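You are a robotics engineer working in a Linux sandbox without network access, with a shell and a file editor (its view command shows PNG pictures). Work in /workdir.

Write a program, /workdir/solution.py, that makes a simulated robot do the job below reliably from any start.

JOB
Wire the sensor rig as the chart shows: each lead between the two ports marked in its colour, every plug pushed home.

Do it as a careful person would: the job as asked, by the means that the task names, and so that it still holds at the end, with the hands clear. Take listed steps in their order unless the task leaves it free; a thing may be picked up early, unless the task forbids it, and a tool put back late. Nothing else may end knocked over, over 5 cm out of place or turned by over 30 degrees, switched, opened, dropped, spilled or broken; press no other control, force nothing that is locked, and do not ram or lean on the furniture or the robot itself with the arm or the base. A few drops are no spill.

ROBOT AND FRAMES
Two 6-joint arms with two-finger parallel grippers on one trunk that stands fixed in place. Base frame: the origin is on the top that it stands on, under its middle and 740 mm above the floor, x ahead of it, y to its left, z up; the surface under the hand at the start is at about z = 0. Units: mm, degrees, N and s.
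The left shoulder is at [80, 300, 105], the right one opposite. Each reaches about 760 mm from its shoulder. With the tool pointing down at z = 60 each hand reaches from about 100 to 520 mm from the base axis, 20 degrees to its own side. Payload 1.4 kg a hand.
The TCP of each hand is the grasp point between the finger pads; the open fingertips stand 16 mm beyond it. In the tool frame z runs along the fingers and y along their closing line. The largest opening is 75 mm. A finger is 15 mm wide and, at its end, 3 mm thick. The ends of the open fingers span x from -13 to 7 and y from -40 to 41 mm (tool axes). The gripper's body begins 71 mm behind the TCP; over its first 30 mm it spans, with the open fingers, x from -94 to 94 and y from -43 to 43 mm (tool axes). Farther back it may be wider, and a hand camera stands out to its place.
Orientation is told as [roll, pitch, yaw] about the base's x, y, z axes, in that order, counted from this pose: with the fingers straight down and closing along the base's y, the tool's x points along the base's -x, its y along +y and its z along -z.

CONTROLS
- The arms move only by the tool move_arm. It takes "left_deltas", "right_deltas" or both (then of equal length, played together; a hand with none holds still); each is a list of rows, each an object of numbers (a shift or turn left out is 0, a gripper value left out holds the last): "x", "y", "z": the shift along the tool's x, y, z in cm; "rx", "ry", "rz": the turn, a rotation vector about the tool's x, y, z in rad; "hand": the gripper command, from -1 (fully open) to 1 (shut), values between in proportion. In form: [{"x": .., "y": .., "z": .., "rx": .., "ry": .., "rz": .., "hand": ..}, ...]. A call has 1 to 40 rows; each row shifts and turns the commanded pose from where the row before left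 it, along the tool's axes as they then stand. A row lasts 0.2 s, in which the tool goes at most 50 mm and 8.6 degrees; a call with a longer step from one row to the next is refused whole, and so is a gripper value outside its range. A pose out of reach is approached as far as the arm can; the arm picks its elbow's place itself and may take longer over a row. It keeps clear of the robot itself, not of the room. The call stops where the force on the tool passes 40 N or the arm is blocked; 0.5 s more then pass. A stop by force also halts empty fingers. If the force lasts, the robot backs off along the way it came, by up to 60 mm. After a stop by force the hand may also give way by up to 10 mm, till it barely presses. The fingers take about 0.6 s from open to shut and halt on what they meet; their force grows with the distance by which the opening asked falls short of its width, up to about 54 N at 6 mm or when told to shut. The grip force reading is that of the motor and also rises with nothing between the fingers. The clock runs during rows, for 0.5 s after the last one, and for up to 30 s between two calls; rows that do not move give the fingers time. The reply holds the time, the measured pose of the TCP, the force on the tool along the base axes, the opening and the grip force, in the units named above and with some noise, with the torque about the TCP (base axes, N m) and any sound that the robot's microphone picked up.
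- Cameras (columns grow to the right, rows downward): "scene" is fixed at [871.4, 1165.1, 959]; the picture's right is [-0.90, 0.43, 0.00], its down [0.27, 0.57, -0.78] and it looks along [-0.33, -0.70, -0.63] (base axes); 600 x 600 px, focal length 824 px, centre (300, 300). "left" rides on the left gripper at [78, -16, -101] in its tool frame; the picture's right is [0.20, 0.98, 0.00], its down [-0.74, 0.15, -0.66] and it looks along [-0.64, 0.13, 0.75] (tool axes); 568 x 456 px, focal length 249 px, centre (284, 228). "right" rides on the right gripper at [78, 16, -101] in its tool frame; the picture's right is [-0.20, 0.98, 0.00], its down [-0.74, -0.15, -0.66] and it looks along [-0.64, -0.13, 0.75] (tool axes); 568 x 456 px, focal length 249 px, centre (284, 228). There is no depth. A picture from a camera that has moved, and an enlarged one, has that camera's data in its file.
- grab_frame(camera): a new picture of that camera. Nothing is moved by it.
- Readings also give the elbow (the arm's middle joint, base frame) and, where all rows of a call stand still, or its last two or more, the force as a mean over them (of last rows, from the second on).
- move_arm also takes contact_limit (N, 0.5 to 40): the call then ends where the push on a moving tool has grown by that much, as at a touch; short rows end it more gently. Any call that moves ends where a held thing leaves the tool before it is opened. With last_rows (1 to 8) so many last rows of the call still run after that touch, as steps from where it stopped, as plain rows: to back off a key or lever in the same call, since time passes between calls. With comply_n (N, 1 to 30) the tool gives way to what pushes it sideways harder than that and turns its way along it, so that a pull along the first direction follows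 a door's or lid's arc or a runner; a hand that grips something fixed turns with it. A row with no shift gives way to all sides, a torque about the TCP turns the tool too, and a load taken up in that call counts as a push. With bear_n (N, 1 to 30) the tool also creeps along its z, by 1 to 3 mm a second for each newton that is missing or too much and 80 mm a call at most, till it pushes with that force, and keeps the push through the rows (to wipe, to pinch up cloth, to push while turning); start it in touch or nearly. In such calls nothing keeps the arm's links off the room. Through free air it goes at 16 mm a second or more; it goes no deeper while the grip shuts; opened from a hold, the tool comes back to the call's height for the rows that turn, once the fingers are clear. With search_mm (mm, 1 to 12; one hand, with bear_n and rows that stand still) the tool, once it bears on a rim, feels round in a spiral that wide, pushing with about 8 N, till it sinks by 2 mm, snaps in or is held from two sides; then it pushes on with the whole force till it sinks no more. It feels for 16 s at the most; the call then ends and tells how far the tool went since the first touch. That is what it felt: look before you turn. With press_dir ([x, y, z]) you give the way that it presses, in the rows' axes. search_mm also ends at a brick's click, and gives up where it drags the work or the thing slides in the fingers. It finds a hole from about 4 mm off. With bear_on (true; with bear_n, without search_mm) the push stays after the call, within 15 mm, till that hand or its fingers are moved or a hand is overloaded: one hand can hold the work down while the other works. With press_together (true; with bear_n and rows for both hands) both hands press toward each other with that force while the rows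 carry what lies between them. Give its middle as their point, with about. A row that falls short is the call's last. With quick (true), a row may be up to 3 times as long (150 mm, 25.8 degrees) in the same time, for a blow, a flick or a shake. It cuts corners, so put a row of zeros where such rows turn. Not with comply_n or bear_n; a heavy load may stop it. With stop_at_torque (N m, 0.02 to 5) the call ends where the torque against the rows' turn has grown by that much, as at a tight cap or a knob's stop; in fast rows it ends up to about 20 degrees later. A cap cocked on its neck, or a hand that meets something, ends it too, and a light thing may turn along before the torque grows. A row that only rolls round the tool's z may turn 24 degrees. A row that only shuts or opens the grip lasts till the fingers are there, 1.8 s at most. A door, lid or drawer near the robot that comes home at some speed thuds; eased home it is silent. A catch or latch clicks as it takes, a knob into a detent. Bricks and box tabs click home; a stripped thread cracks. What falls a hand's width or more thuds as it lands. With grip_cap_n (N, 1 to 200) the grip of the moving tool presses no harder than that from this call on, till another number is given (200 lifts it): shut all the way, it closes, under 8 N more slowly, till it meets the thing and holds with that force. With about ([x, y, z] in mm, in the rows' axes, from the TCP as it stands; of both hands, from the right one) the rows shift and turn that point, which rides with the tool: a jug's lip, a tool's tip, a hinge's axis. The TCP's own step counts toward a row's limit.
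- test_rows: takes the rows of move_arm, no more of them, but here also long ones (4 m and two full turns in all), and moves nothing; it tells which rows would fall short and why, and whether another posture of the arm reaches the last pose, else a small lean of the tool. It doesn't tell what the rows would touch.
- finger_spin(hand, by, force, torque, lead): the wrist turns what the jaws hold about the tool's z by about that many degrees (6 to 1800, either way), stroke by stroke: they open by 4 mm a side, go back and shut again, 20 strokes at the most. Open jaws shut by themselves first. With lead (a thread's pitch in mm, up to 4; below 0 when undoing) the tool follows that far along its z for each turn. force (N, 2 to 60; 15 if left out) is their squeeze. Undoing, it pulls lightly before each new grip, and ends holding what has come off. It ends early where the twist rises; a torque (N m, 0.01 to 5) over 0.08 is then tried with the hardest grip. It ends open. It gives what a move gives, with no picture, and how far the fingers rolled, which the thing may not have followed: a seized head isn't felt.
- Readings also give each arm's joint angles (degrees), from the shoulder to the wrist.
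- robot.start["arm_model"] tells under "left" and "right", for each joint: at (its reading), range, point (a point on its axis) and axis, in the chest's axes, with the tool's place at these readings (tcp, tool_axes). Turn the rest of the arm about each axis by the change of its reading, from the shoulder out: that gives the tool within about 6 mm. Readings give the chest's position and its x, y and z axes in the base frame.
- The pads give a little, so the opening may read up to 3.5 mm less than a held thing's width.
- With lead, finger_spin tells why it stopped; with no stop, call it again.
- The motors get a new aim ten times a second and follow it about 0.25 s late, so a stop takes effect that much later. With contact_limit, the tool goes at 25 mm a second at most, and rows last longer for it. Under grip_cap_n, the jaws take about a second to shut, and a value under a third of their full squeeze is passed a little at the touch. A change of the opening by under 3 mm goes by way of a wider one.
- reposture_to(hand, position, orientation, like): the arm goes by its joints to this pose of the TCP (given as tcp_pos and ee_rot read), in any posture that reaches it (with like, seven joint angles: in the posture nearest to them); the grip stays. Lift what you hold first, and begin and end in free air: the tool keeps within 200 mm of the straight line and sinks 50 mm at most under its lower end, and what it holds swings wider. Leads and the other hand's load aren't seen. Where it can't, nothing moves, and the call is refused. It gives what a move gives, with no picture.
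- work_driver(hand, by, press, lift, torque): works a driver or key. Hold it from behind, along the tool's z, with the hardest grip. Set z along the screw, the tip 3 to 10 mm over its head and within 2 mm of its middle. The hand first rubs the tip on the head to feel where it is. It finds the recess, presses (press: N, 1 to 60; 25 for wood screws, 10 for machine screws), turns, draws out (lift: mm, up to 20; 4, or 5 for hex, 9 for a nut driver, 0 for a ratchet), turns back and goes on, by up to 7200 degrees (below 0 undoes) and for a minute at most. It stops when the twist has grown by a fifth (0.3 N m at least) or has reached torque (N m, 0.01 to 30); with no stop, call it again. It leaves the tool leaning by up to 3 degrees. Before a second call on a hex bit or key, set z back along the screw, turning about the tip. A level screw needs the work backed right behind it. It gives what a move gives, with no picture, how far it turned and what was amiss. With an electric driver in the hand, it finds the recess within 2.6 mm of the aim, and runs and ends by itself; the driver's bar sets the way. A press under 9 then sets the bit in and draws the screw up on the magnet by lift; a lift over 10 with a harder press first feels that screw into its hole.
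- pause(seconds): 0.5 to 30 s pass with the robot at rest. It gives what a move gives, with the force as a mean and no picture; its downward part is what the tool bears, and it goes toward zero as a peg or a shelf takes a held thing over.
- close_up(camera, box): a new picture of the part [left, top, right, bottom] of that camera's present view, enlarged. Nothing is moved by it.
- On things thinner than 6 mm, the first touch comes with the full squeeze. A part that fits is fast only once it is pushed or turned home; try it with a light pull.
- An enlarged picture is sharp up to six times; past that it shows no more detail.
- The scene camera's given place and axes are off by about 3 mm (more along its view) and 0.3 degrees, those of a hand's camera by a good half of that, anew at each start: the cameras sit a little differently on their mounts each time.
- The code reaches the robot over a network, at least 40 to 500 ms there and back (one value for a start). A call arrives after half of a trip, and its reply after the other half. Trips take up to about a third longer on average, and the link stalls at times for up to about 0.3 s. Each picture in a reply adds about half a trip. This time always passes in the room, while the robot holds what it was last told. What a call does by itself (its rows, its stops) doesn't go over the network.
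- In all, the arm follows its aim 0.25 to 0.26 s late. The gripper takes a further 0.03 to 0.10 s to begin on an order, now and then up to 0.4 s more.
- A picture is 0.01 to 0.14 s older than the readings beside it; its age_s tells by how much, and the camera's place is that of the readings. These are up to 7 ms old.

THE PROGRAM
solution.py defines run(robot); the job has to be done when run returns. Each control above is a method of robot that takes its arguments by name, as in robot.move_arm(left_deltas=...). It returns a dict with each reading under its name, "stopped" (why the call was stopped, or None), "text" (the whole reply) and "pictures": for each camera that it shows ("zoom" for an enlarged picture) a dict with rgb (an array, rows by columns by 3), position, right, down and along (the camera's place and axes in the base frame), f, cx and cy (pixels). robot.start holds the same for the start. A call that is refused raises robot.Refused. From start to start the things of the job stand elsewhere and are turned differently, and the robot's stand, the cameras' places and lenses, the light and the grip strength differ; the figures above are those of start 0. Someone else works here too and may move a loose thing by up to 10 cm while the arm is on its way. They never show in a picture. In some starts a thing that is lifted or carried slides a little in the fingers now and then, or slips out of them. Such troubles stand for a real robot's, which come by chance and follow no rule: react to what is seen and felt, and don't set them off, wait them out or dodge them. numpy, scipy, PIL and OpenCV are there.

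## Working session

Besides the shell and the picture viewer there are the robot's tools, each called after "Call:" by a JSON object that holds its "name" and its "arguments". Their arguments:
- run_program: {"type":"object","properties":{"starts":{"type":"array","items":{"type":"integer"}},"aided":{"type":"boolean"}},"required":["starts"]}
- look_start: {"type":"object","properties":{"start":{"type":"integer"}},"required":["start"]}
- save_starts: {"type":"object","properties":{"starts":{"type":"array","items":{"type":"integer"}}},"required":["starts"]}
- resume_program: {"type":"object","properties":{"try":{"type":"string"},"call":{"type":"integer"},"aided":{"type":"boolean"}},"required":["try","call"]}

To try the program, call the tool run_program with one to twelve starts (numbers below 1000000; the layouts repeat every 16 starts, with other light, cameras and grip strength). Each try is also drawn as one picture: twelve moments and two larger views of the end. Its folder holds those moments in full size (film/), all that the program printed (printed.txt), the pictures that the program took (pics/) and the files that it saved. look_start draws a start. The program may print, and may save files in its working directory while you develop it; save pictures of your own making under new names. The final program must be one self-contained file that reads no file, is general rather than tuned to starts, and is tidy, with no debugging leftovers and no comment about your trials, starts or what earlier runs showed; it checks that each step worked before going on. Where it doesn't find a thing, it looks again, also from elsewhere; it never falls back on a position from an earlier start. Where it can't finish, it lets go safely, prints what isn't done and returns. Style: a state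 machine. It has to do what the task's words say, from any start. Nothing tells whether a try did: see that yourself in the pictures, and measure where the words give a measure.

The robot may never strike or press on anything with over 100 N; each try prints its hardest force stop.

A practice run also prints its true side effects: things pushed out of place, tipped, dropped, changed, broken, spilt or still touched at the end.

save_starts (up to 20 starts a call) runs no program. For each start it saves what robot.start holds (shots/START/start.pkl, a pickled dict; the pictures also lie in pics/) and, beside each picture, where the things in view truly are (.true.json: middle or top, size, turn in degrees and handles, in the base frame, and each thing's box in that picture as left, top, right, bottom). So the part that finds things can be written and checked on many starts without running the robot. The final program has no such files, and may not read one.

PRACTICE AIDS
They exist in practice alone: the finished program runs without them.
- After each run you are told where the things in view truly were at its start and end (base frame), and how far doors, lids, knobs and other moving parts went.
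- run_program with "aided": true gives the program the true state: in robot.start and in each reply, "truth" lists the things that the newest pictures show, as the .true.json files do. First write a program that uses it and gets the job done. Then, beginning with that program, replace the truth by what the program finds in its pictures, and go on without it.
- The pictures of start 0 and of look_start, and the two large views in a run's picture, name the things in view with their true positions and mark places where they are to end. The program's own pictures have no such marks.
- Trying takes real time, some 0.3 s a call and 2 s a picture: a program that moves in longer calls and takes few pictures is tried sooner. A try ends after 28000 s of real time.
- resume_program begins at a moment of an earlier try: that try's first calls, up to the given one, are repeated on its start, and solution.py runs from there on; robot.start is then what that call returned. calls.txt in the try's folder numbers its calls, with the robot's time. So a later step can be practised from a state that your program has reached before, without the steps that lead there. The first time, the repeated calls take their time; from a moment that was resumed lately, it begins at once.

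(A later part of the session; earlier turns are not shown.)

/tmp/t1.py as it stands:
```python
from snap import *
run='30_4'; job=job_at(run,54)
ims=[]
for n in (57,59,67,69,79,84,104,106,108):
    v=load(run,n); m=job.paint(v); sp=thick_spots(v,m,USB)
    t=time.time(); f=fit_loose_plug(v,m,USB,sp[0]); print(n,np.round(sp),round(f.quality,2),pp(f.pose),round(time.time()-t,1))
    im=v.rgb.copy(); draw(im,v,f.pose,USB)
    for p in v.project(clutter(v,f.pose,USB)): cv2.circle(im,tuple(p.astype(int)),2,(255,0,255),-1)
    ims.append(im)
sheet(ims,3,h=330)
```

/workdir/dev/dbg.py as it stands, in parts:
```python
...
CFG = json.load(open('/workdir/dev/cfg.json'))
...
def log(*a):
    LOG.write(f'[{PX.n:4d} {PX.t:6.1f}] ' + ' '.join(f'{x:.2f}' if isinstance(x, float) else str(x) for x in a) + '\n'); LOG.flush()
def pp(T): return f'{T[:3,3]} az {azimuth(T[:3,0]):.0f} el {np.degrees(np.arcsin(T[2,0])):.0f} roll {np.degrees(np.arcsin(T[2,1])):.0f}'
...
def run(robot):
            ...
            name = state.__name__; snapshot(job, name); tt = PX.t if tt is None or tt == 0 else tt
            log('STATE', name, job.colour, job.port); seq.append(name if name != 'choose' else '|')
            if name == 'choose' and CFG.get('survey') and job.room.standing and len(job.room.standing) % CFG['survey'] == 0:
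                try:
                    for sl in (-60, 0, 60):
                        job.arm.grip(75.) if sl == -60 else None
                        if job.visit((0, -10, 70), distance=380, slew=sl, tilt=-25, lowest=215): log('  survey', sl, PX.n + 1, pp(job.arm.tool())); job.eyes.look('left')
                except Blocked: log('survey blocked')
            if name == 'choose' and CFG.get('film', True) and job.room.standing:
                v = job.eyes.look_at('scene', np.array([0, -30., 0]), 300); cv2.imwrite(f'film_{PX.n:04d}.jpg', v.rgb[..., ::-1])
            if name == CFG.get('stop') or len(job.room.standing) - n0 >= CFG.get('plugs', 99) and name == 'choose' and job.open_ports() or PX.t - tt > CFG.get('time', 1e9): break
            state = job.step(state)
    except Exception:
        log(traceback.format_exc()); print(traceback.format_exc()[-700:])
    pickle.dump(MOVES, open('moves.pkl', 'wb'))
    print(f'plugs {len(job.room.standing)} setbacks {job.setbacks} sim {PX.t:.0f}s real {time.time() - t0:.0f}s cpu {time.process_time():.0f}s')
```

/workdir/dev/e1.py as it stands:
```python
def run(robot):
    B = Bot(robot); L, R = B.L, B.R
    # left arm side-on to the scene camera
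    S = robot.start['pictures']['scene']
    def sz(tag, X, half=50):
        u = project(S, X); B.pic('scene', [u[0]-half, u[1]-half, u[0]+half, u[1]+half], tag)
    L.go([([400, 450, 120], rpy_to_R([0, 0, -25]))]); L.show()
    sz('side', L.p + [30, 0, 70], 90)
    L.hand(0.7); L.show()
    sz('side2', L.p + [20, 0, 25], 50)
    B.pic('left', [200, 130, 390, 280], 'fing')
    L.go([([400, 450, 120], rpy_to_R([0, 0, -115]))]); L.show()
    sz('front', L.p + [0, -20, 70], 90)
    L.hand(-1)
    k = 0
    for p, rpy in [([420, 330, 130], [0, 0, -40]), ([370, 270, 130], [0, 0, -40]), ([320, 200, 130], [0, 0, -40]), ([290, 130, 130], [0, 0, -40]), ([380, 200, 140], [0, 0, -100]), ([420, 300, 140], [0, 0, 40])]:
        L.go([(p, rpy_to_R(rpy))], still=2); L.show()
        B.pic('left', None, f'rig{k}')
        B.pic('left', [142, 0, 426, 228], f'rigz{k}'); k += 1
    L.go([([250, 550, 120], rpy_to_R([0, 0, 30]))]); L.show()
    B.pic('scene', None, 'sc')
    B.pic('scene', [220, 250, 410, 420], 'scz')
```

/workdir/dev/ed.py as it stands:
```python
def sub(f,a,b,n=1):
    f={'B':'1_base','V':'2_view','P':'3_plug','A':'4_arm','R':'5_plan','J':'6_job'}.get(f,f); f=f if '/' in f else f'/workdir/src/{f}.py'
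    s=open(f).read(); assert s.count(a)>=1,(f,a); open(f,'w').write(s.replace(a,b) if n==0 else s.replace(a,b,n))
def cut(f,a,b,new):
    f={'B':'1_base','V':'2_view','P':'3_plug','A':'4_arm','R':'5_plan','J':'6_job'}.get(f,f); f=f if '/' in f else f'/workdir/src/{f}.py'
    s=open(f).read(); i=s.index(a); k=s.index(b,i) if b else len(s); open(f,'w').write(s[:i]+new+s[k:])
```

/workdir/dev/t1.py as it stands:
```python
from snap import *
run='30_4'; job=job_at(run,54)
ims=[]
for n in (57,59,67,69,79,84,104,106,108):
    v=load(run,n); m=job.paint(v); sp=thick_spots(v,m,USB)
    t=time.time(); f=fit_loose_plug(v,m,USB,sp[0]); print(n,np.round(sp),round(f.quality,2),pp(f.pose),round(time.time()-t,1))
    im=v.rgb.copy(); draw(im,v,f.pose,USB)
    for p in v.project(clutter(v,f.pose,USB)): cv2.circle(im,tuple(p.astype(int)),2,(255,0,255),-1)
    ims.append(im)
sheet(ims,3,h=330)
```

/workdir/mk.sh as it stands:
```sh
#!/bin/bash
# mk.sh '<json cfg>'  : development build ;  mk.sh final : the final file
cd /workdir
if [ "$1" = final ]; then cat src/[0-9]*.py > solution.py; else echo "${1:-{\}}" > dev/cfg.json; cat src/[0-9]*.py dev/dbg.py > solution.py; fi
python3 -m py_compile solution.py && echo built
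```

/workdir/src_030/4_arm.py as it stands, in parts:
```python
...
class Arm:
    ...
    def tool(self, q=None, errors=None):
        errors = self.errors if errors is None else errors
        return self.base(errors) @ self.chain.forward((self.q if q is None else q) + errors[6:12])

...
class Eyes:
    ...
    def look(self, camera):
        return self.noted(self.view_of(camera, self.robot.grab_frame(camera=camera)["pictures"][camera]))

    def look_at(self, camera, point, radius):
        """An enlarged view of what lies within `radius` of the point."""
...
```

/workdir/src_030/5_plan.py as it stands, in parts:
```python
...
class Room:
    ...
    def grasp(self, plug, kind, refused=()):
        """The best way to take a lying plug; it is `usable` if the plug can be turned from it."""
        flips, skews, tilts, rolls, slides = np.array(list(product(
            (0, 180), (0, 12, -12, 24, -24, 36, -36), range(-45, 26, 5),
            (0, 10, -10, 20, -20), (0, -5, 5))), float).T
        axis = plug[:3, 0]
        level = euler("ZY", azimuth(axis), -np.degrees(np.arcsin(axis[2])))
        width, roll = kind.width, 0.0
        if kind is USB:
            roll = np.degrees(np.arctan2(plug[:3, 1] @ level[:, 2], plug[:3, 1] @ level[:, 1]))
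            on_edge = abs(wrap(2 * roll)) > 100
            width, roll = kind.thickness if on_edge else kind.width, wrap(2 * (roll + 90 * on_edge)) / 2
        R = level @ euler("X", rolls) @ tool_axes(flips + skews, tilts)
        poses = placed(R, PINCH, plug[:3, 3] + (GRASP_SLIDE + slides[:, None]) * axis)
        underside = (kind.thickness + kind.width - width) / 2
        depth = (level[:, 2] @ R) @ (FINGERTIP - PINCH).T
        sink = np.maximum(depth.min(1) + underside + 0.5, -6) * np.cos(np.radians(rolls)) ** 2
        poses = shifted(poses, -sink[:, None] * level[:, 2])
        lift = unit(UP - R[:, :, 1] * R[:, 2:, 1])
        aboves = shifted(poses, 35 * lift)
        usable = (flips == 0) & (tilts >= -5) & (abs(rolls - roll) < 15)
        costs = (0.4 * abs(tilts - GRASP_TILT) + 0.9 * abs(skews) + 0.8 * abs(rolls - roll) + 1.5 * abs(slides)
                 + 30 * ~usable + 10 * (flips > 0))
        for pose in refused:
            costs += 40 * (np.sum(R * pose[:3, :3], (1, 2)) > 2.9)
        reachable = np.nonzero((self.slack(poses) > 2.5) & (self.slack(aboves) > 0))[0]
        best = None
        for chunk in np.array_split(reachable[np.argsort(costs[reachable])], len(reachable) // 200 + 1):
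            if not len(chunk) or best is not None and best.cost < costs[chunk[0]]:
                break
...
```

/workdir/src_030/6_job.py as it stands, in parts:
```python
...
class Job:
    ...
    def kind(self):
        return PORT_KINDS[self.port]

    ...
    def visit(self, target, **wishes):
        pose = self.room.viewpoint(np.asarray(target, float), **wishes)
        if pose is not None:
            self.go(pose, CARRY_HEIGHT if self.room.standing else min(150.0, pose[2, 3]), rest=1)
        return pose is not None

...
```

View /workdir/v/a.png

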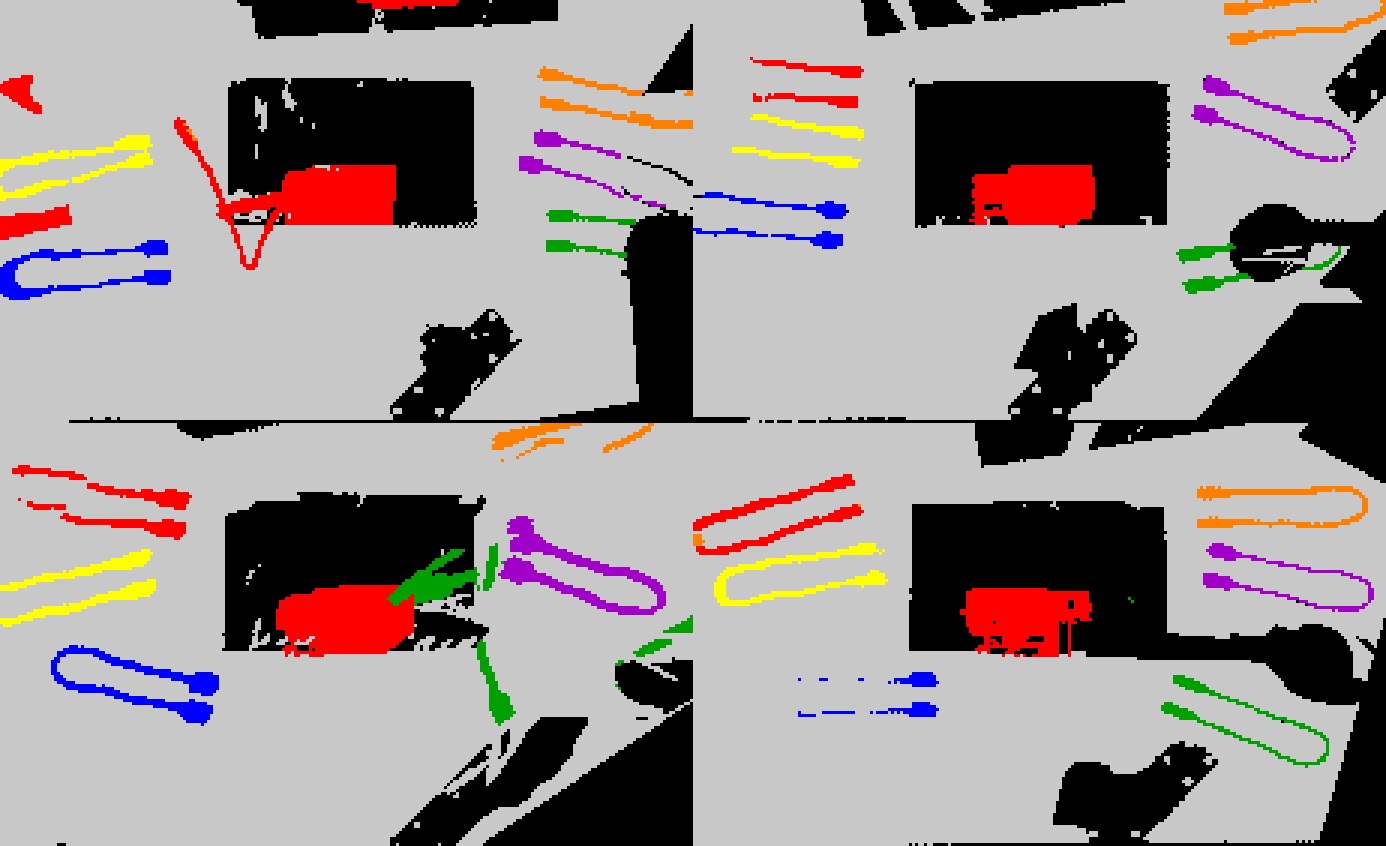

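```bash
cd /workdir/dev; export PYTHONPATH=/workdir/dev; python3 /tmp/e1.py; python3 t1.py
```

```text
Traceback (most recent call last):
  File "/workdir/dev/t1.py", line 1, in <module>
    from snap import *
  File "/workdir/dev/snap.py", line 2, in <module>
    from vw import *
  File "/workdir/dev/vw.py", line 2, in <module>
    import glob, pickle, os, sys, cv2, numpy as np
ModuleNotFoundError: No module named 'cv2'
```

View /workdir/v/a.png

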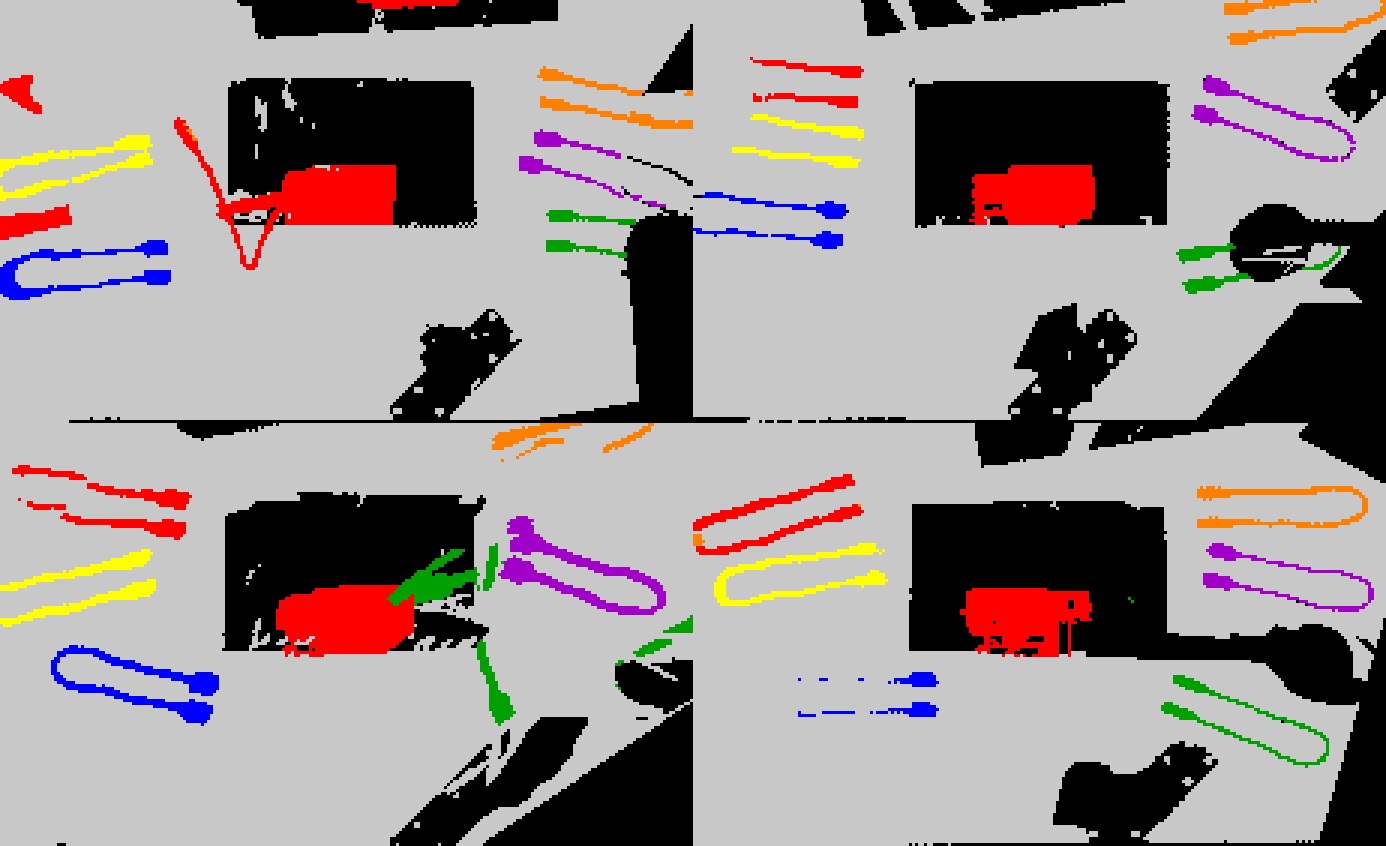

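```bash
cd /workdir/dev; python3 t1.py
```

```text
57 [[-191.  -81.    5.]] 0.63 [-175.  -85.   21.] az -2 el -24 roll 40 0.9
59 [[-197.  -86.    5.]] 0.6 [-180.  -84.   19.] az -2 el -11 roll -46 0.8
67 [[-194.  -83.    5.]] 0.69 [-178.  -87.   20.] az -2 el -18 roll -30 0.9
69 [[-196.  -85.    5.]] 0.56 [-180.  -83.   19.] az -3 el -9 roll -45 0.9
79 [[-197.  -82.    5.]] 0.45 [-180.  -84.   17.] az -5 el -10 roll -18 0.6
84 [[-190.  -88.    5.]] 0.62 [-182.  -84.   15.] az 4 el -3 roll 13 0.8
104 [[-195.  -85.    5.]] 0.53 [-183.  -83.   18.] az -3 el -3 roll -48 0.7
106 [[-205.  -89.    5.]] 0.4 [-208.  -89.    5.] az -0 el -1 roll 0 0.7
108 [[-191.  -85.    5.]] 0.67 [-176.  -85.   20.] az -3 el -12 roll -52 0.7
```

View /workdir/v/a.png

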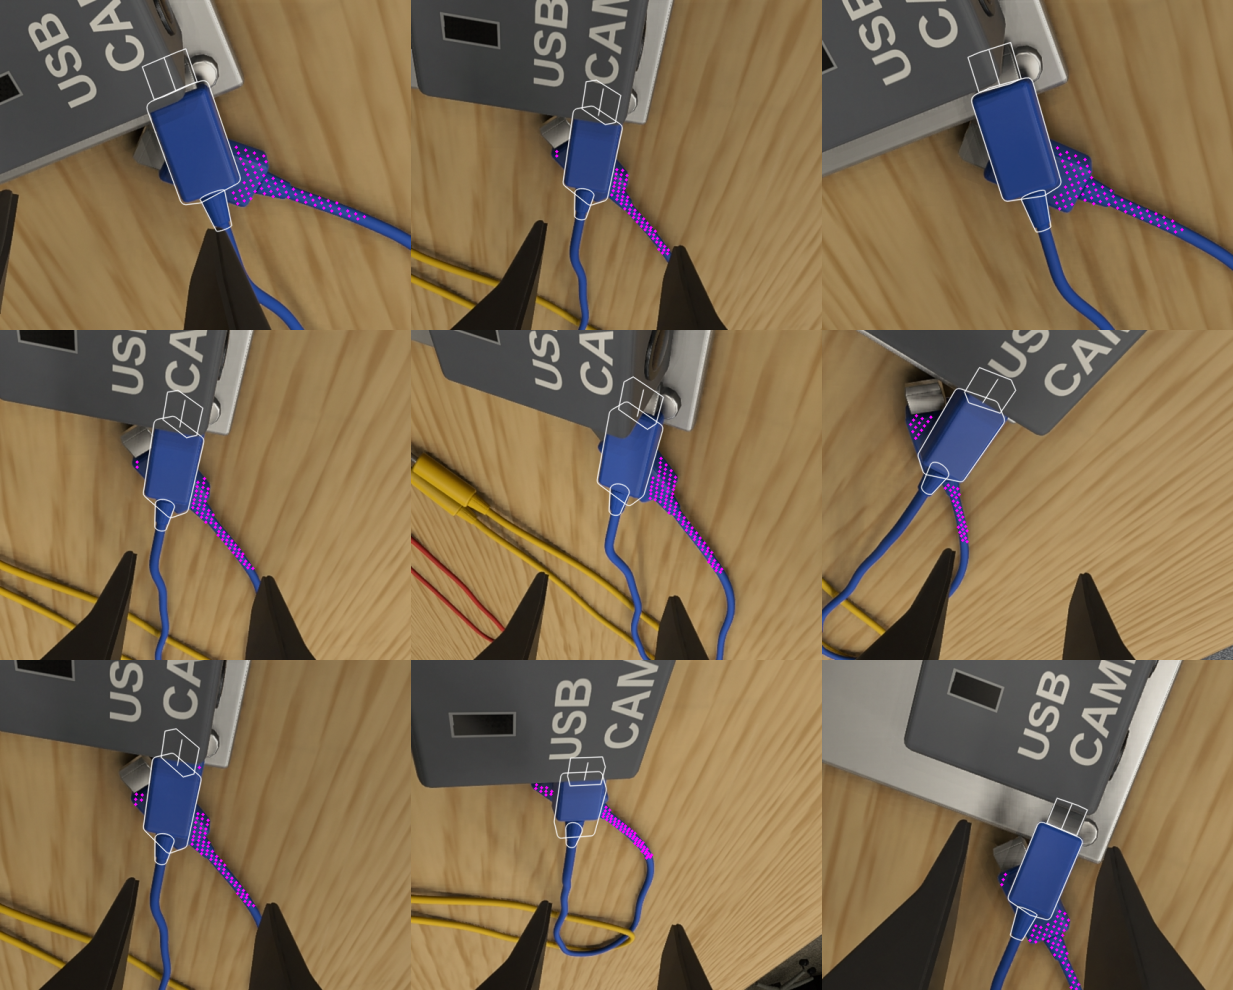

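```bash
cd /workdir/dev; cat > e.py <<'EOF'
from ed import *
cut('R','        width, roll = kind.width, 0.0','        R = level @','''        on_edge = abs(plug[:3, 1] @ level[:, 2]) > 0.85
        width = kind.thickness if on_edge else kind.width
''')
sub('R','(tilts >= -5) & (abs(rolls - roll) < 15)','(tilts >= -5)')
sub('R','0.8 * abs(rolls - roll)','0.8 * abs(rolls)')
sub('/workdir/dev/dbg.py',"            if name == 'choose' and CFG.get('film'","""            if name == 'finish' and CFG.get('final_views', True):
                try:
                    for tgt, sl in (((0, -10, 50), -45), ((0, -10, 50), 10), ((0, -10, 50), 60)):
                        if job.visit(tgt, distance=330, slew=sl, tilt=-25, lowest=215):
                            log('  final', sl, PX.n + 1, pp(job.arm.tool())); job.eyes.look('left')
                            for c in ((-85, 0, 50), (85, 0, 50)): job.eyes.look_at('left', np.array(c, float), 90)
                except Blocked: log('final blocked')
            if name == 'choose' and CFG.get('film'""")
EOF
python3 e.py; cd ..; ./mk.sh '{"time":1500}'
```

```text
built
```

Call:
{"name": "run_program", "arguments": {"starts": [0,1,2,3,4,5,6,7,8,9,10,11], "aided": true}}

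```text
start 0: the program ran to its end; ended at 1515 s after 762 calls; force stops 0; side effects: red lead is still touched; picture: runs/031_start0/film.png
truly, at the start (base frame, mm): blue lead middle [433.0, 585.0, 3.0]; blue plug middle [380.0, 481.0, 5.0], turned -18.0 degrees; blue plug middle [418.0, 469.0, 5.0], turned -18.0 degrees; yellow lead middle [617.0, 454.0, 3.0]; yellow plug middle [531.0, 371.0, 6.0], turned -37.0 degrees; yellow plug middle [563.0, 347.0, 6.0], turned -37.0 degrees; red lead middle [678.0, 392.0, 3.0]; red plug middle [584.0, 321.0, 6.0], turned -43.0 degrees; red plug middle [613.0, 294.0, 6.0], turned -43.0 degrees; green lead middle [10.0, 70.0, 3.0]; green plug middle [90.0, 171.0, 7.0], turned -47.0 degrees; green plug middle [117.0, 141.0, 7.0], turned -47.0 degrees; purple lead middle [98.0, -18.0, 3.0]; purple plug middle [206.0, 29.0, 5.0], turned -76.0 degrees; purple plug middle [215.0, -10.0, 5.0], turned -76.0 degrees; orange lead middle [145.0, -150.0, 3.0]
truly, at the end (base frame, mm): blue lead middle [433.0, 585.0, 3.0]; blue plug middle [380.0, 481.0, 5.0], turned -17.0 degrees; blue plug middle [415.0, 470.0, 5.0], turned -19.0 degrees; yellow lead middle [385.0, 367.0, 53.0]; yellow plug middle [484.0, 351.0, 6.0], turned 27.0 degrees; yellow plug middle [397.0, 287.0, 53.0], turned -36.0 degrees; red lead middle [475.0, 279.0, 53.0]; red plug middle [523.0, 305.0, 9.0], turned 53.0 degrees; green lead middle [384.0, 137.0, 71.0]; green plug middle [321.0, 211.0, 45.0], turned -45.0 degrees; orange lead middle [429.0, 153.0, 63.0]; orange plug middle [528.0, 265.0, 12.0], turned 27.0 degrees; wiring chart middle [654.0, 73.0, 133.0], turned -152.0 degrees; marker ball middle [813.0, 559.0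, 13.0], turned -135.0 degrees; marker ball middle [764.0, 608.0, 13.0], turned -135.0 degrees; marker ball middle [714.0, 658.0, 13.0], turned -135.0 degrees
plugs 5 setbacks {'red': 12, 'yellow': 12, 'orange': 9} sim 1514s real 3312s cpu 161s

start 1: the program ran to its end; ended at 1514 s after 835 calls; force stops 0; side effects: orange lead a is still touched; orange lead is still touched; picture: runs/031_start1/film.png
truly, at the start (base frame, mm): blue lead middle [522.0, 567.0, 3.0]; blue plug middle [433.0, 490.0, 5.0], turned -39.0 degrees; blue plug middle [464.0, 465.0, 5.0], turned -39.0 degrees; yellow lead middle [633.0, 482.0, 3.0]; yellow plug middle [554.0, 392.0, 6.0], turned -32.0 degrees; yellow plug middle [588.0, 371.0, 6.0], turned -32.0 degrees; red lead middle [680.0, 386.0, 3.0]; red plug middle [590.0, 310.0, 6.0], turned -40.0 degrees; red plug middle [620.0, 284.0, 6.0], turned -40.0 degrees; green lead middle [9.0, -6.0, 3.0]; green plug middle [93.0, 91.0, 7.0], turned -50.0 degrees; green plug middle [119.0, 60.0, 7.0], turned -50.0 degrees; purple lead middle [89.0, -43.0, 3.0]; purple plug middle [186.0, 32.0, 5.0], turned -57.0 degrees; purple plug middle [195.0, -8.0, 5.0], turned -55.0 degrees; orange lead middle [145.0, -126.0, 3.0]
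truly, at the end (base frame, mm): blue lead middle [522.0, 567.0, 3.0]; blue plug middle [433.0, 490.0, 5.0], turned -39.0 degrees; blue plug middle [464.0, 465.0, 5.0], turned -39.0 degrees; yellow lead middle [453.0, 309.0, 63.0]; yellow plug middle [397.0, 287.0, 53.0], turned 33.0 degrees; yellow plug middle [455.0, 213.0, 53.0], turned -1.0 degrees; red lead middle [390.0, 299.0, 50.0]; red plug middle [381.0, 420.0, 8.0], turned 75.0 degrees; red plug middle [421.0, 179.0, 55.0], turned -36.0 degrees; green lead middle [289.0, 119.0, 61.0]; green plug middle [321.0, 211.0, 45.0], turned -7.0 degrees; green plug middle [354.0, 110.0, 45.0], turned -14.0 degrees; purple lead middle [89.0, -40.0, 3.0]; purple plug middle [186.0, 31.0, 5.0], turned -58.0 degrees; purple plug middle [198.0, -5.0, 5.0], turned -63.0 degrees; orange lead middle [77.0, 62.0, 88.0]
plugs 5 setbacks {'red': 13, 'green': 6, 'yellow': 6, 'orange': 4} sim 1513s real 3510s cpu 140s

start 2: the program ran to its end; ended at 1515 s after 689 calls; force stops 0; side effects: none; picture: runs/031_start2/film.png
truly, at the start (base frame, mm): blue lead middle [447.0, 497.0, 3.0]; blue plug middle [351.0, 429.0, 5.0], turned -45.0 degrees; blue plug middle [379.0, 401.0, 5.0], turned -45.0 degrees; yellow lead middle [610.0, 438.0, 3.0]; yellow plug middle [525.0, 354.0, 6.0], turned -36.0 degrees; yellow plug middle [557.0, 330.0, 6.0], turned -36.0 degrees; red lead middle [684.0, 408.0, 3.0]; red plug middle [610.0, 316.0, 6.0], turned -29.0 degrees; red plug middle [644.0, 296.0, 6.0], turned -29.0 degrees; green lead middle [11.0, 127.0, 3.0]; green plug middle [119.0, 195.0, 7.0], turned -67.0 degrees; green plug middle [135.0, 158.0, 7.0], turned -67.0 degrees; purple lead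 middle [111.0, -49.0, 3.0]; purple plug middle [197.0, 32.0, 5.0], turned -56.0 degrees; purple plug middle [219.0, -1.0, 5.0], turned -56.0 degrees; orange lead middle [190.0, -115.0, 3.0]
truly, at the end (base frame, mm): blue lead middle [425.0, 503.0, 10.0]; blue plug middle [326.0, 420.0, 10.0], turned -90.0 degrees; blue plug middle [497.0, 422.0, 10.0], turned -30.0 degrees; yellow lead middle [410.0, 266.0, 52.0]; yellow plug middle [327.0, 319.0, 6.0], turned -55.0 degrees; yellow plug middle [455.0, 212.0, 53.0], turned 21.0 degrees; red lead middle [467.0, 215.0, 72.0]; red plug middle [356.0, 245.0, 56.0], turned 161.0 degrees; red plug middle [422.0, 178.0, 58.0], turned -57.0 degrees; green lead middle [386.0, 135.0, 73.0]; green plug middle [354.0, 110.0, 45.0], turned 14.0 degrees; green plug middle [321.0, 211.0, 45.0], turned -10.0 degrees; purple lead middle [111.0, -48.0, 3.0]; purple plug middle [197.0, 32.0, 5.0], turned -56.0 degrees; purple plug middle [219.0, -1.0, 5.0], turned -58.0 degrees; orange lead middle [274.0, 42.0, 69.0]
plugs 8 setbacks {'red': 4, 'yellow': 2, 'orange': 3, 'blue': 13} sim 1514s real 3232s cpu 123s

start 3: the program ran to its end; ended at 1515 s after 946 calls; force stops 0; side effects: purple lead a is still touched; picture: runs/031_start3/film.png
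truly, at the start (base frame, mm): blue lead middle [506.0, 504.0, 3.0]; blue plug middle [397.0, 461.0, 5.0], turned -59.0 degrees; blue plug middle [417.0, 427.0, 5.0], turned -59.0 degrees; yellow lead middle [644.0, 488.0, 3.0]; yellow plug middle [564.0, 399.0, 6.0], turned -33.0 degrees; yellow plug middle [597.0, 378.0, 6.0], turned -33.0 degrees; red lead middle [700.0, 371.0, 3.0]; red plug middle [595.0, 317.0, 6.0], turned -53.0 degrees; red plug middle [619.0, 285.0, 6.0], turned -53.0 degrees; green plug middle [118.0, 101.0, 7.0], turned -43.0 degrees; purple lead middle [140.0, -52.0, 3.0]; purple plug middle [232.0, 21.0, 5.0], turned -62.0 degrees; purple plug middle [251.0, -15.0, 5.0], turned -62.0 degrees; orange lead middle [292.0, -188.0, 3.0]; orange plug middle [330.0, -74.0, 6.0], turned -28.0 degrees; orange plug middle [365.0, -92.0, 6.0], turned -28.0 degrees
truly, at the end (base frame, mm): blue lead middle [448.0, 201.0, 88.0]; blue plug middle [387.0, 144.0, 56.0], turned -45.0 degrees; blue plug middle [431.0, 320.0, 56.0], turned -46.0 degrees; yellow lead middle [407.0, 298.0, 53.0]; yellow plug middle [367.0, 172.0, 27.0], turned 179.0 degrees; yellow plug middle [306.0, 372.0, 7.0], turned 136.0 degrees; red lead middle [429.0, 274.0, 56.0]; red plug middle [477.0, 348.0, 7.0], turned 61.0 degrees; red plug middle [421.0, 179.0, 55.0], turned -36.0 degrees; green lead middle [393.0, 143.0, 69.0]; green plug middle [353.0, 110.0, 45.0], turned 40.0 degrees; green plug middle [321.0, 211.0, 45.0], turned -20.0 degrees; purple lead middle [221.0, -94.0, 36.0]; purple plug middle [245.0, -35.0, 66.0], turned -45.0 degrees; purple plug middle [253.0, 34.0, 5.0], turned -5.0 degrees; orange lead middle [284.0, 112.0, 86.0]
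plugs 7 setbacks {'red': 12, 'yellow': 13, 'orange': 5, 'blue': 5} sim 1514s real 3252s cpu 165s

start 4: the program ran to its end; ended at 1515 s after 743 calls; force stops 0; side effects: none; picture: runs/031_start4/film.png
truly, at the start (base frame, mm): blue lead middle [643.0, 517.0, 4.0]; blue plug middle [534.0, 474.0, 5.0], turned -58.0 degrees; blue plug middle [551.0, 449.0, 5.0], turned -66.0 degrees; yellow lead middle [627.0, 467.0, 4.0]; yellow plug middle [543.0, 390.0, 6.0], turned 126.0 degrees; yellow plug middle [564.0, 365.0, 6.0], turned 149.0 degrees; red lead middle [697.0, 418.0, 3.0]; red plug middle [644.0, 312.0, 6.0], turned -15.0 degrees; red plug middle [683.0, 302.0, 6.0], turned -16.0 degrees; green lead middle [40.0, -16.0, 3.0]; green plug middle [127.0, 78.0, 7.0], turned -52.0 degrees; green plug middle [152.0, 46.0, 7.0], turned -52.0 degrees; purple lead middle [129.0, -79.0, 3.0]; purple plug middle [199.0, 16.0, 5.0], turned -46.0 degrees; purple plug middle [227.0, -13.0, 5.0], turned -46.0 degrees; orange lead middle [240.0, -155.0, 3.0]
truly, at the end (base frame, mm): blue lead middle [164.0, 58.0, 22.0]; blue plug middle [157.0, 143.0, 9.0], turned 73.0 degrees; blue plug middle [320.0, 65.0, 49.0], turned -73.0 degrees; yellow lead middle [482.0, 258.0, 72.0]; yellow plug middle [455.0, 212.0, 53.0], turned -165.0 degrees; yellow plug middle [398.0, 287.0, 53.0], turned 162.0 degrees; red lead middle [484.0, 235.0, 57.0]; red plug middle [393.0, 254.0, 12.0], turned -112.0 degrees; red plug middle [421.0, 178.0, 57.0], turned -39.0 degrees; green lead middle [288.0, 118.0, 64.0]; green plug middle [321.0, 211.0, 45.0], turned 13.0 degrees; green plug middle [353.0, 110.0, 45.0], turned -53.0 degrees; purple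 lead middle [251.0, 321.0, 40.0]; purple plug middle [252.0, 416.0, 7.0], turned 121.0 degrees; purple plug middle [278.0, 172.0, 59.0], turned 136.0 degrees; orange lead middle [273.0, 98.0, 67.0]
plugs 9 setbacks {'red': 5, 'orange': 1, 'blue': 13, 'purple': 12} sim 1514s real 3390s cpu 132s

start 5: the program ran to its end; ended at 1511 s after 817 calls; force stops 1, the hardest at 40 N; side effects: blue lead is still touched; picture: runs/031_start5/film.png
truly, at the start (base frame, mm): blue lead middle [518.0, 460.0, 3.0]; blue plug middle [416.0, 402.0, 5.0], turned -51.0 degrees; blue plug middle [442.0, 371.0, 5.0], turned -51.0 degrees; yellow lead middle [579.0, 368.0, 3.0]; yellow plug middle [473.0, 312.0, 6.0], turned -53.0 degrees; yellow plug middle [497.0, 280.0, 6.0], turned -53.0 degrees; red lead middle [634.0, 315.0, 3.0]; red plug middle [531.0, 257.0, 6.0], turned -51.0 degrees; green lead middle [-22.0, -8.0, 3.0]; green plug middle [33.0, 108.0, 7.0], turned -34.0 degrees; green plug middle [66.0, 85.0, 7.0], turned -34.0 degrees; purple lead middle [85.0, -138.0, 3.0]; purple plug middle [181.0, -70.0, 5.0], turned -64.0 degrees; purple plug middle [198.0, -106.0, 5.0], turned -64.0 degrees; orange lead middle [165.0, -280.0, 3.0]; orange plug middle [220.0, -173.0, 6.0], turned -37.0 degrees
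truly, at the end (base frame, mm): blue lead middle [465.0, 283.0, 52.0]; blue plug middle [406.0, 320.0, 10.0], turned -44.0 degrees; blue plug middle [362.0, 250.0, 56.0], turned -47.0 degrees; yellow lead middle [411.0, 195.0, 63.0]; yellow plug middle [327.0, 216.0, 53.0], turned -141.0 degrees; red lead middle [280.0, 149.0, 103.0]; red plug middle [284.0, 174.0, 56.0], turned -179.0 degrees; green lead middle [260.0, 51.0, 76.0]; green plug middle [283.0, 40.0, 45.0], turned -35.0 degrees; purple lead middle [85.0, -138.0, 3.0]; purple plug middle [181.0, -70.0, 5.0], turned -64.0 degrees; purple plug middle [198.0, -105.0, 5.0], turned -64.0 degrees; orange lead middle [271.0, 128.0, 95.0]; orange plug middle [215.0, 264.0, 8.0], turned -147.0 degrees; orange plug middle [249.0, 6.0, 53.0], turned -56.0 degrees; wiring chart middle [519.0, -45.0, 133.0], turned -127.0 degrees
plugs 8 setbacks {'red': 3, 'green': 4, 'yellow': 6, 'orange': 13, 'blue': 11} sim 1511s real 3210s cpu 172s

start 6: the program ran to its end; ended at 1517 s after 884 calls; force stops 1, the hardest at 47 N; side effects: none; picture: runs/031_start6/film.png
truly, at the start (base frame, mm): blue lead middle [395.0, 432.0, 3.0]; blue plug middle [290.0, 378.0, 5.0], turned -53.0 degrees; blue plug middle [314.0, 346.0, 5.0], turned -53.0 degrees; yellow lead middle [565.0, 406.0, 3.0]; yellow plug middle [470.0, 324.0, 6.0], turned -44.0 degrees; yellow plug middle [503.0, 310.0, 6.0], turned -46.0 degrees; red lead middle [624.0, 333.0, 4.0]; red plug middle [546.0, 247.0, 6.0], turned 135.0 degrees; red plug middle [575.0, 231.0, 6.0], turned 162.0 degrees; green lead middle [-40.0, 20.0, 3.0]; green plug middle [44.0, 117.0, 7.0], turned -50.0 degrees; green plug middle [70.0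, 86.0, 7.0], turned -50.0 degrees; purple lead middle [104.0, -164.0, 4.0]; purple plug middle [166.0, -65.0, 5.0], turned -40.0 degrees; purple plug middle [196.0, -91.0, 5.0], turned -44.0 degrees; orange lead middle [117.0, -217.0, 3.0]
truly, at the end (base frame, mm): blue lead middle [398.0, 436.0, 3.0]; blue plug middle [289.0, 380.0, 5.0], turned -53.0 degrees; blue plug middle [333.0, 339.0, 5.0], turned -46.0 degrees; yellow lead middle [366.0, 247.0, 41.0]; yellow plug middle [285.0, 215.0, 11.0], turned 36.0 degrees; yellow plug middle [385.0, 142.0, 53.0], turned 53.0 degrees; red lead middle [408.0, 220.0, 56.0]; red plug middle [386.0, 339.0, 7.0], turned -59.0 degrees; red plug middle [350.0, 109.0, 56.0], turned 143.0 degrees; green lead middle [205.0, 94.0, 65.0]; green plug middle [250.0, 140.0, 45.0], turned -28.0 degrees; green plug middle [283.0, 40.0, 45.0], turned -55.0 degrees; purple lead middle [101.0, -162.0, 3.0]; purple plug middle [166.0, -65.0, 5.0], turned -40.0 degrees; purple plug middle [195.0, -90.0, 5.0], turned -47.0 degrees; orange lead middle [191.0, 52.0, 104.0]
plugs 6 setbacks {'red': 12, 'green': 4, 'yellow': 11, 'orange': 9} sim 1517s real 3540s cpu 160s

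start 7: the program ran to its end; ended at 1512 s after 879 calls; force stops 0; side effects: blue lead b is still touched; picture: runs/031_start7/film.png
truly, at the start (base frame, mm): blue lead middle [491.0, 529.0, 3.0]; blue plug middle [398.0, 458.0, 5.0], turned -43.0 degrees; blue plug middle [427.0, 431.0, 5.0], turned -43.0 degrees; yellow lead middle [649.0, 465.0, 3.0]; yellow plug middle [558.0, 387.0, 6.0], turned -40.0 degrees; yellow plug middle [588.0, 362.0, 6.0], turned -40.0 degrees; red lead middle [713.0, 397.0, 3.0]; red plug middle [615.0, 331.0, 6.0], turned -46.0 degrees; red plug middle [642.0, 302.0, 6.0], turned -46.0 degrees; green lead middle [70.0, -28.0, 3.0]; green plug middle [129.0, 85.0, 7.0], turned -37.0 degrees; green plug middle [162.0, 62.0, 7.0], turned -37.0 degrees; purple lead middle [188.0, -102.0, 3.0]; purple plug middle [248.0, -1.0, 5.0], turned -41.0 degrees; purple plug middle [278.0, -28.0, 5.0], turned -41.0 degrees; orange lead middle [260.0, -204.0, 3.0]
truly, at the end (base frame, mm): blue lead middle [514.0, 279.0, 54.0]; blue plug middle [473.0, 138.0, 5.0], turned 141.0 degrees; blue plug middle [428.0, 316.0, 73.0], turned -46.0 degrees; yellow lead middle [401.0, 239.0, 105.0]; yellow plug middle [397.0, 287.0, 53.0], turned -126.0 degrees; yellow plug middle [455.0, 212.0, 53.0], turned -36.0 degrees; red lead middle [358.0, 234.0, 75.0]; red plug middle [351.0, 326.0, 20.0], turned 149.0 degrees; red plug middle [421.0, 178.0, 56.0], turned -40.0 degrees; green lead middle [298.0, 116.0, 58.0]; green plug middle [321.0, 211.0, 45.0], turned 7.0 degrees; green plug middle [354.0, 110.0, 45.0], turned -53.0 degrees; purple lead middle [187.0, -102.0, 3.0]; purple plug middle [248.0, -1.0, 5.0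], turned -41.0 degrees; purple plug middle [278.0, -27.0, 5.0], turned -43.0 degrees; orange lead middle [272.0, 121.0, 76.0]
plugs 7 setbacks {'red': 12, 'yellow': 5, 'blue': 10} sim 1512s real 3382s cpu 150s

start 8: the program ran to its end; ended at 1512 s after 727 calls; force stops 0; side effects: none; picture: runs/031_start8/film.png
truly, at the start (base frame, mm): blue lead middle [542.0, 431.0, 4.0]; blue plug middle [431.0, 391.0, 5.0], turned -60.0 degrees; blue plug middle [451.0, 357.0, 5.0], turned -59.0 degrees; yellow lead middle [566.0, 382.0, 4.0]; yellow plug middle [473.0, 310.0, 6.0], turned -43.0 degrees; yellow plug middle [498.0, 280.0, 6.0], turned -42.0 degrees; red lead middle [657.0, 275.0, 3.0]; red plug middle [549.0, 229.0, 6.0], turned -57.0 degrees; red plug middle [570.0, 195.0, 6.0], turned -57.0 degrees; green lead middle [-35.0, 55.0, 3.0]; green plug middle [28.0, 166.0, 7.0], turned -39.0 degrees; green plug middle [60.0, 141.0, 7.0], turned -39.0 degrees; purple lead middle [47.0, -132.0, 4.0]; purple plug middle [124.0, -34.0, 5.0], turned -45.0 degrees; purple plug middle [141.0, -76.0, 5.0], turned -42.0 degrees; orange lead middle [54.0, -193.0, 4.0]
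truly, at the end (base frame, mm): blue lead middle [382.0, 290.0, 13.0]; blue plug middle [378.0, 408.0, 5.0], turned -1.0 degrees; blue plug middle [266.0, 298.0, 7.0], turned 96.0 degrees; yellow lead middle [355.0, 278.0, 37.0]; yellow plug middle [296.0, 316.0, 9.0], turned -44.0 degrees; yellow plug middle [385.0, 142.0, 54.0], turned -35.0 degrees; red lead middle [307.0, 146.0, 91.0]; red plug middle [285.0, 174.0, 55.0], turned -109.0 degrees; red plug middle [350.0, 107.0, 55.0], turned -42.0 degrees; green lead middle [260.0, 36.0, 77.0]; green plug middle [283.0, 40.0, 45.0], turned -2.0 degrees; green plug middle [250.0, 140.0, 45.0], turned -19.0 degrees; purple lead middle [191.0, -74.0, 3.0]; purple plug middle [89.0, -11.0, 5.0], turned 51.0 degrees; purple plug middle [109.0, 3.0, 5.0], turned 56.0 degrees; orange lead middle [170.0, -53.0, 29.0]
plugs 6 setbacks {'red': 3, 'yellow': 12, 'orange': 12, 'blue': 1} sim 1512s real 3529s cpu 131s

start 9: the program ran to its end; ended at 1519 s after 773 calls; force stops 0; side effects: purple lead a is still touched; purple lead is still touched; picture: runs/031_start9/film.png
truly, at the start (base frame, mm): blue lead middle [551.0, 544.0, 3.0]; blue plug middle [461.0, 469.0, 5.0], turned -41.0 degrees; blue plug middle [491.0, 443.0, 5.0], turned -41.0 degrees; yellow lead middle [692.0, 438.0, 3.0]; yellow plug middle [575.0, 409.0, 6.0], turned -70.0 degrees; yellow plug middle [592.0, 374.0, 6.0], turned -63.0 degrees; red lead middle [647.0, 333.0, 4.0]; red plug middle [613.0, 218.0, 6.0], turned -10.0 degrees; red plug middle [651.0, 217.0, 6.0], turned -4.0 degrees; green lead middle [85.0, -49.0, 4.0]; green plug middle [108.0, 77.0, 7.0], turned -19.0 degrees; green plug middle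 [145.0, 63.0, 7.0], turned -20.0 degrees; purple lead middle [114.0, -99.0, 4.0]; purple plug middle [175.0, 1.0, 5.0], turned -41.0 degrees; purple plug middle [205.0, -25.0, 5.0], turned -41.0 degrees; orange lead middle [198.0, -123.0, 3.0]
truly, at the end (base frame, mm): blue lead middle [401.0, 383.0, 28.0]; blue plug middle [259.0, 393.0, 5.0], turned -36.0 degrees; yellow lead middle [461.0, 302.0, 56.0]; yellow plug middle [455.0, 212.0, 53.0], turned 15.0 degrees; red lead middle [417.0, 252.0, 69.0]; red plug middle [355.0, 245.0, 56.0], turned -161.0 degrees; red plug middle [421.0, 178.0, 56.0], turned -17.0 degrees; green lead middle [287.0, 117.0, 62.0]; green plug middle [321.0, 211.0, 45.0], turned 35.0 degrees; green plug middle [354.0, 110.0, 45.0], turned -28.0 degrees; purple lead middle [222.0, 81.0, 78.0]; purple plug middle [281.0, 172.0, 78.0], turned -45.0 degrees; purple plug middle [196.0, 61.0, 6.0], turned 45.0 degrees; orange lead middle [278.0, 42.0, 60.0]; orange plug middle [410.0, 82.0, 7.0], turned 143.0 degrees; orange plug middle [245.0, 134.0, 54.0], turned 178.0 degrees
plugs 9 setbacks {'red': 3, 'green': 1, 'yellow': 1, 'orange': 4, 'blue': 13, 'purple': 3} sim 1518s real 3565s cpu 141s

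start 10: the program ran to its end; ended at 1510 s after 823 calls; force stops 0; side effects: blue lead b is still touched; picture: runs/031_start10/film.png
truly, at the start (base frame, mm): blue lead middle [560.0, 509.0, 3.0]; blue plug middle [478.0, 426.0, 5.0], turned -35.0 degrees; blue plug middle [510.0, 403.0, 5.0], turned -35.0 degrees; yellow lead middle [634.0, 461.0, 3.0]; yellow plug middle [544.0, 381.0, 6.0], turned -39.0 degrees; yellow plug middle [575.0, 356.0, 6.0], turned -39.0 degrees; red lead middle [721.0, 377.0, 3.0]; red plug middle [611.0, 334.0, 6.0], turned -59.0 degrees; red plug middle [632.0, 300.0, 6.0], turned -59.0 degrees; green lead middle [7.0, 42.0, 3.0]; green plug middle [121.0, 99.0, 7.0], turned -72.0 degrees; green plug middle [133.0, 61.0, 7.0], turned -72.0 degrees; purple lead middle [194.0, -105.0, 3.0]; purple plug middle [247.0, 0.0, 5.0], turned -36.0 degrees; purple plug middle [279.0, -24.0, 5.0], turned -36.0 degrees; orange lead middle [305.0, -140.0, 3.0]
truly, at the end (base frame, mm): blue lead middle [528.0, 460.0, 33.0]; blue plug middle [403.0, 423.0, 5.0], turned -68.0 degrees; blue plug middle [478.0, 386.0, 60.0], turned -45.0 degrees; yellow lead middle [427.0, 313.0, 93.0]; yellow plug middle [397.0, 287.0, 53.0], turned -8.0 degrees; yellow plug middle [455.0, 212.0, 53.0], turned -2.0 degrees; red lead middle [426.0, 267.0, 77.0]; red plug middle [355.0, 245.0, 56.0], turned -18.0 degrees; red plug middle [421.0, 179.0, 57.0], turned -55.0 degrees; green lead middle [292.0, 117.0, 63.0]; green plug middle [321.0, 211.0, 45.0], turned 6.0 degrees; green plug middle [354.0, 110.0, 45.0], turned -53.0 degrees; purple lead middle [194.0, -101.0, 3.0]; purple plug middle [247.0, 0.0, 5.0], turned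 -36.0 degrees; purple plug middle [267.0, -8.0, 5.0], turned -32.0 degrees; orange lead middle [294.0, 127.0, 109.0]
plugs 8 setbacks {'red': 9, 'orange': 10, 'blue': 8} sim 1509s real 3573s cpu 136s

start 11: the program ran to its end; ended at 1509 s after 805 calls; force stops 0; side effects: blue lead a is still touched; blue lead is still touched; yellow lead is still touched; picture: runs/031_start11/film.png
truly, at the start (base frame, mm): blue lead middle [452.0, 424.0, 3.0]; blue plug middle [336.0, 410.0, 5.0], turned -73.0 degrees; blue plug middle [347.0, 371.0, 5.0], turned -73.0 degrees; yellow lead middle [536.0, 377.0, 3.0]; yellow plug middle [445.0, 299.0, 6.0], turned -40.0 degrees; yellow plug middle [476.0, 273.0, 6.0], turned -40.0 degrees; red lead middle [638.0, 251.0, 3.0]; red plug middle [522.0, 228.0, 6.0], turned -69.0 degrees; red plug middle [537.0, 191.0, 6.0], turned -69.0 degrees; green lead middle [-19.0, 58.0, 3.0]; green plug middle [72.0, 148.0, 7.0], turned -54.0 degrees; green plug middle [96.0, 115.0, 7.0], turned -54.0 degrees; purple lead middle [32.0, -129.0, 3.0]; purple plug middle [124.0, -54.0, 5.0], turned -61.0 degrees; purple plug middle [143.0, -89.0, 5.0], turned -61.0 degrees; orange lead middle [104.0, -217.0, 3.0]
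truly, at the end (base frame, mm): blue lead middle [342.0, 325.0, 32.0]; blue plug middle [359.0, 249.0, 72.0], turned 135.0 degrees; blue plug middle [374.0, 461.0, 5.0], turned -4.0 degrees; yellow lead middle [384.0, 208.0, 63.0]; yellow plug middle [385.0, 142.0, 53.0], turned 87.0 degrees; yellow plug middle [327.0, 216.0, 53.0], turned -19.0 degrees; red lead middle [418.0, 205.0, 45.0]; red plug middle [417.0, 340.0, 6.0], turned -47.0 degrees; red plug middle [351.0, 108.0, 56.0], turned -37.0 degrees; green lead middle [274.0, 34.0, 73.0]; green plug middle [283.0, 40.0, 45.0], turned -40.0 degrees; green plug middle [250.0, 140.0, 45.0], turned -20.0 degrees; purple lead middle [32.0, -124.0, 3.0]; purple plug middle [123.0, -57.0, 5.0], turned -65.0 degrees; purple plug middle [138.0, -71.0, 5.0], turned -57.0 degrees; orange lead middle [167.0, -20.0, 89.0]
plugs 7 setbacks {'red': 12, 'yellow': 6, 'orange': 6, 'blue': 1} sim 1509s real 3241s cpu 145s
```

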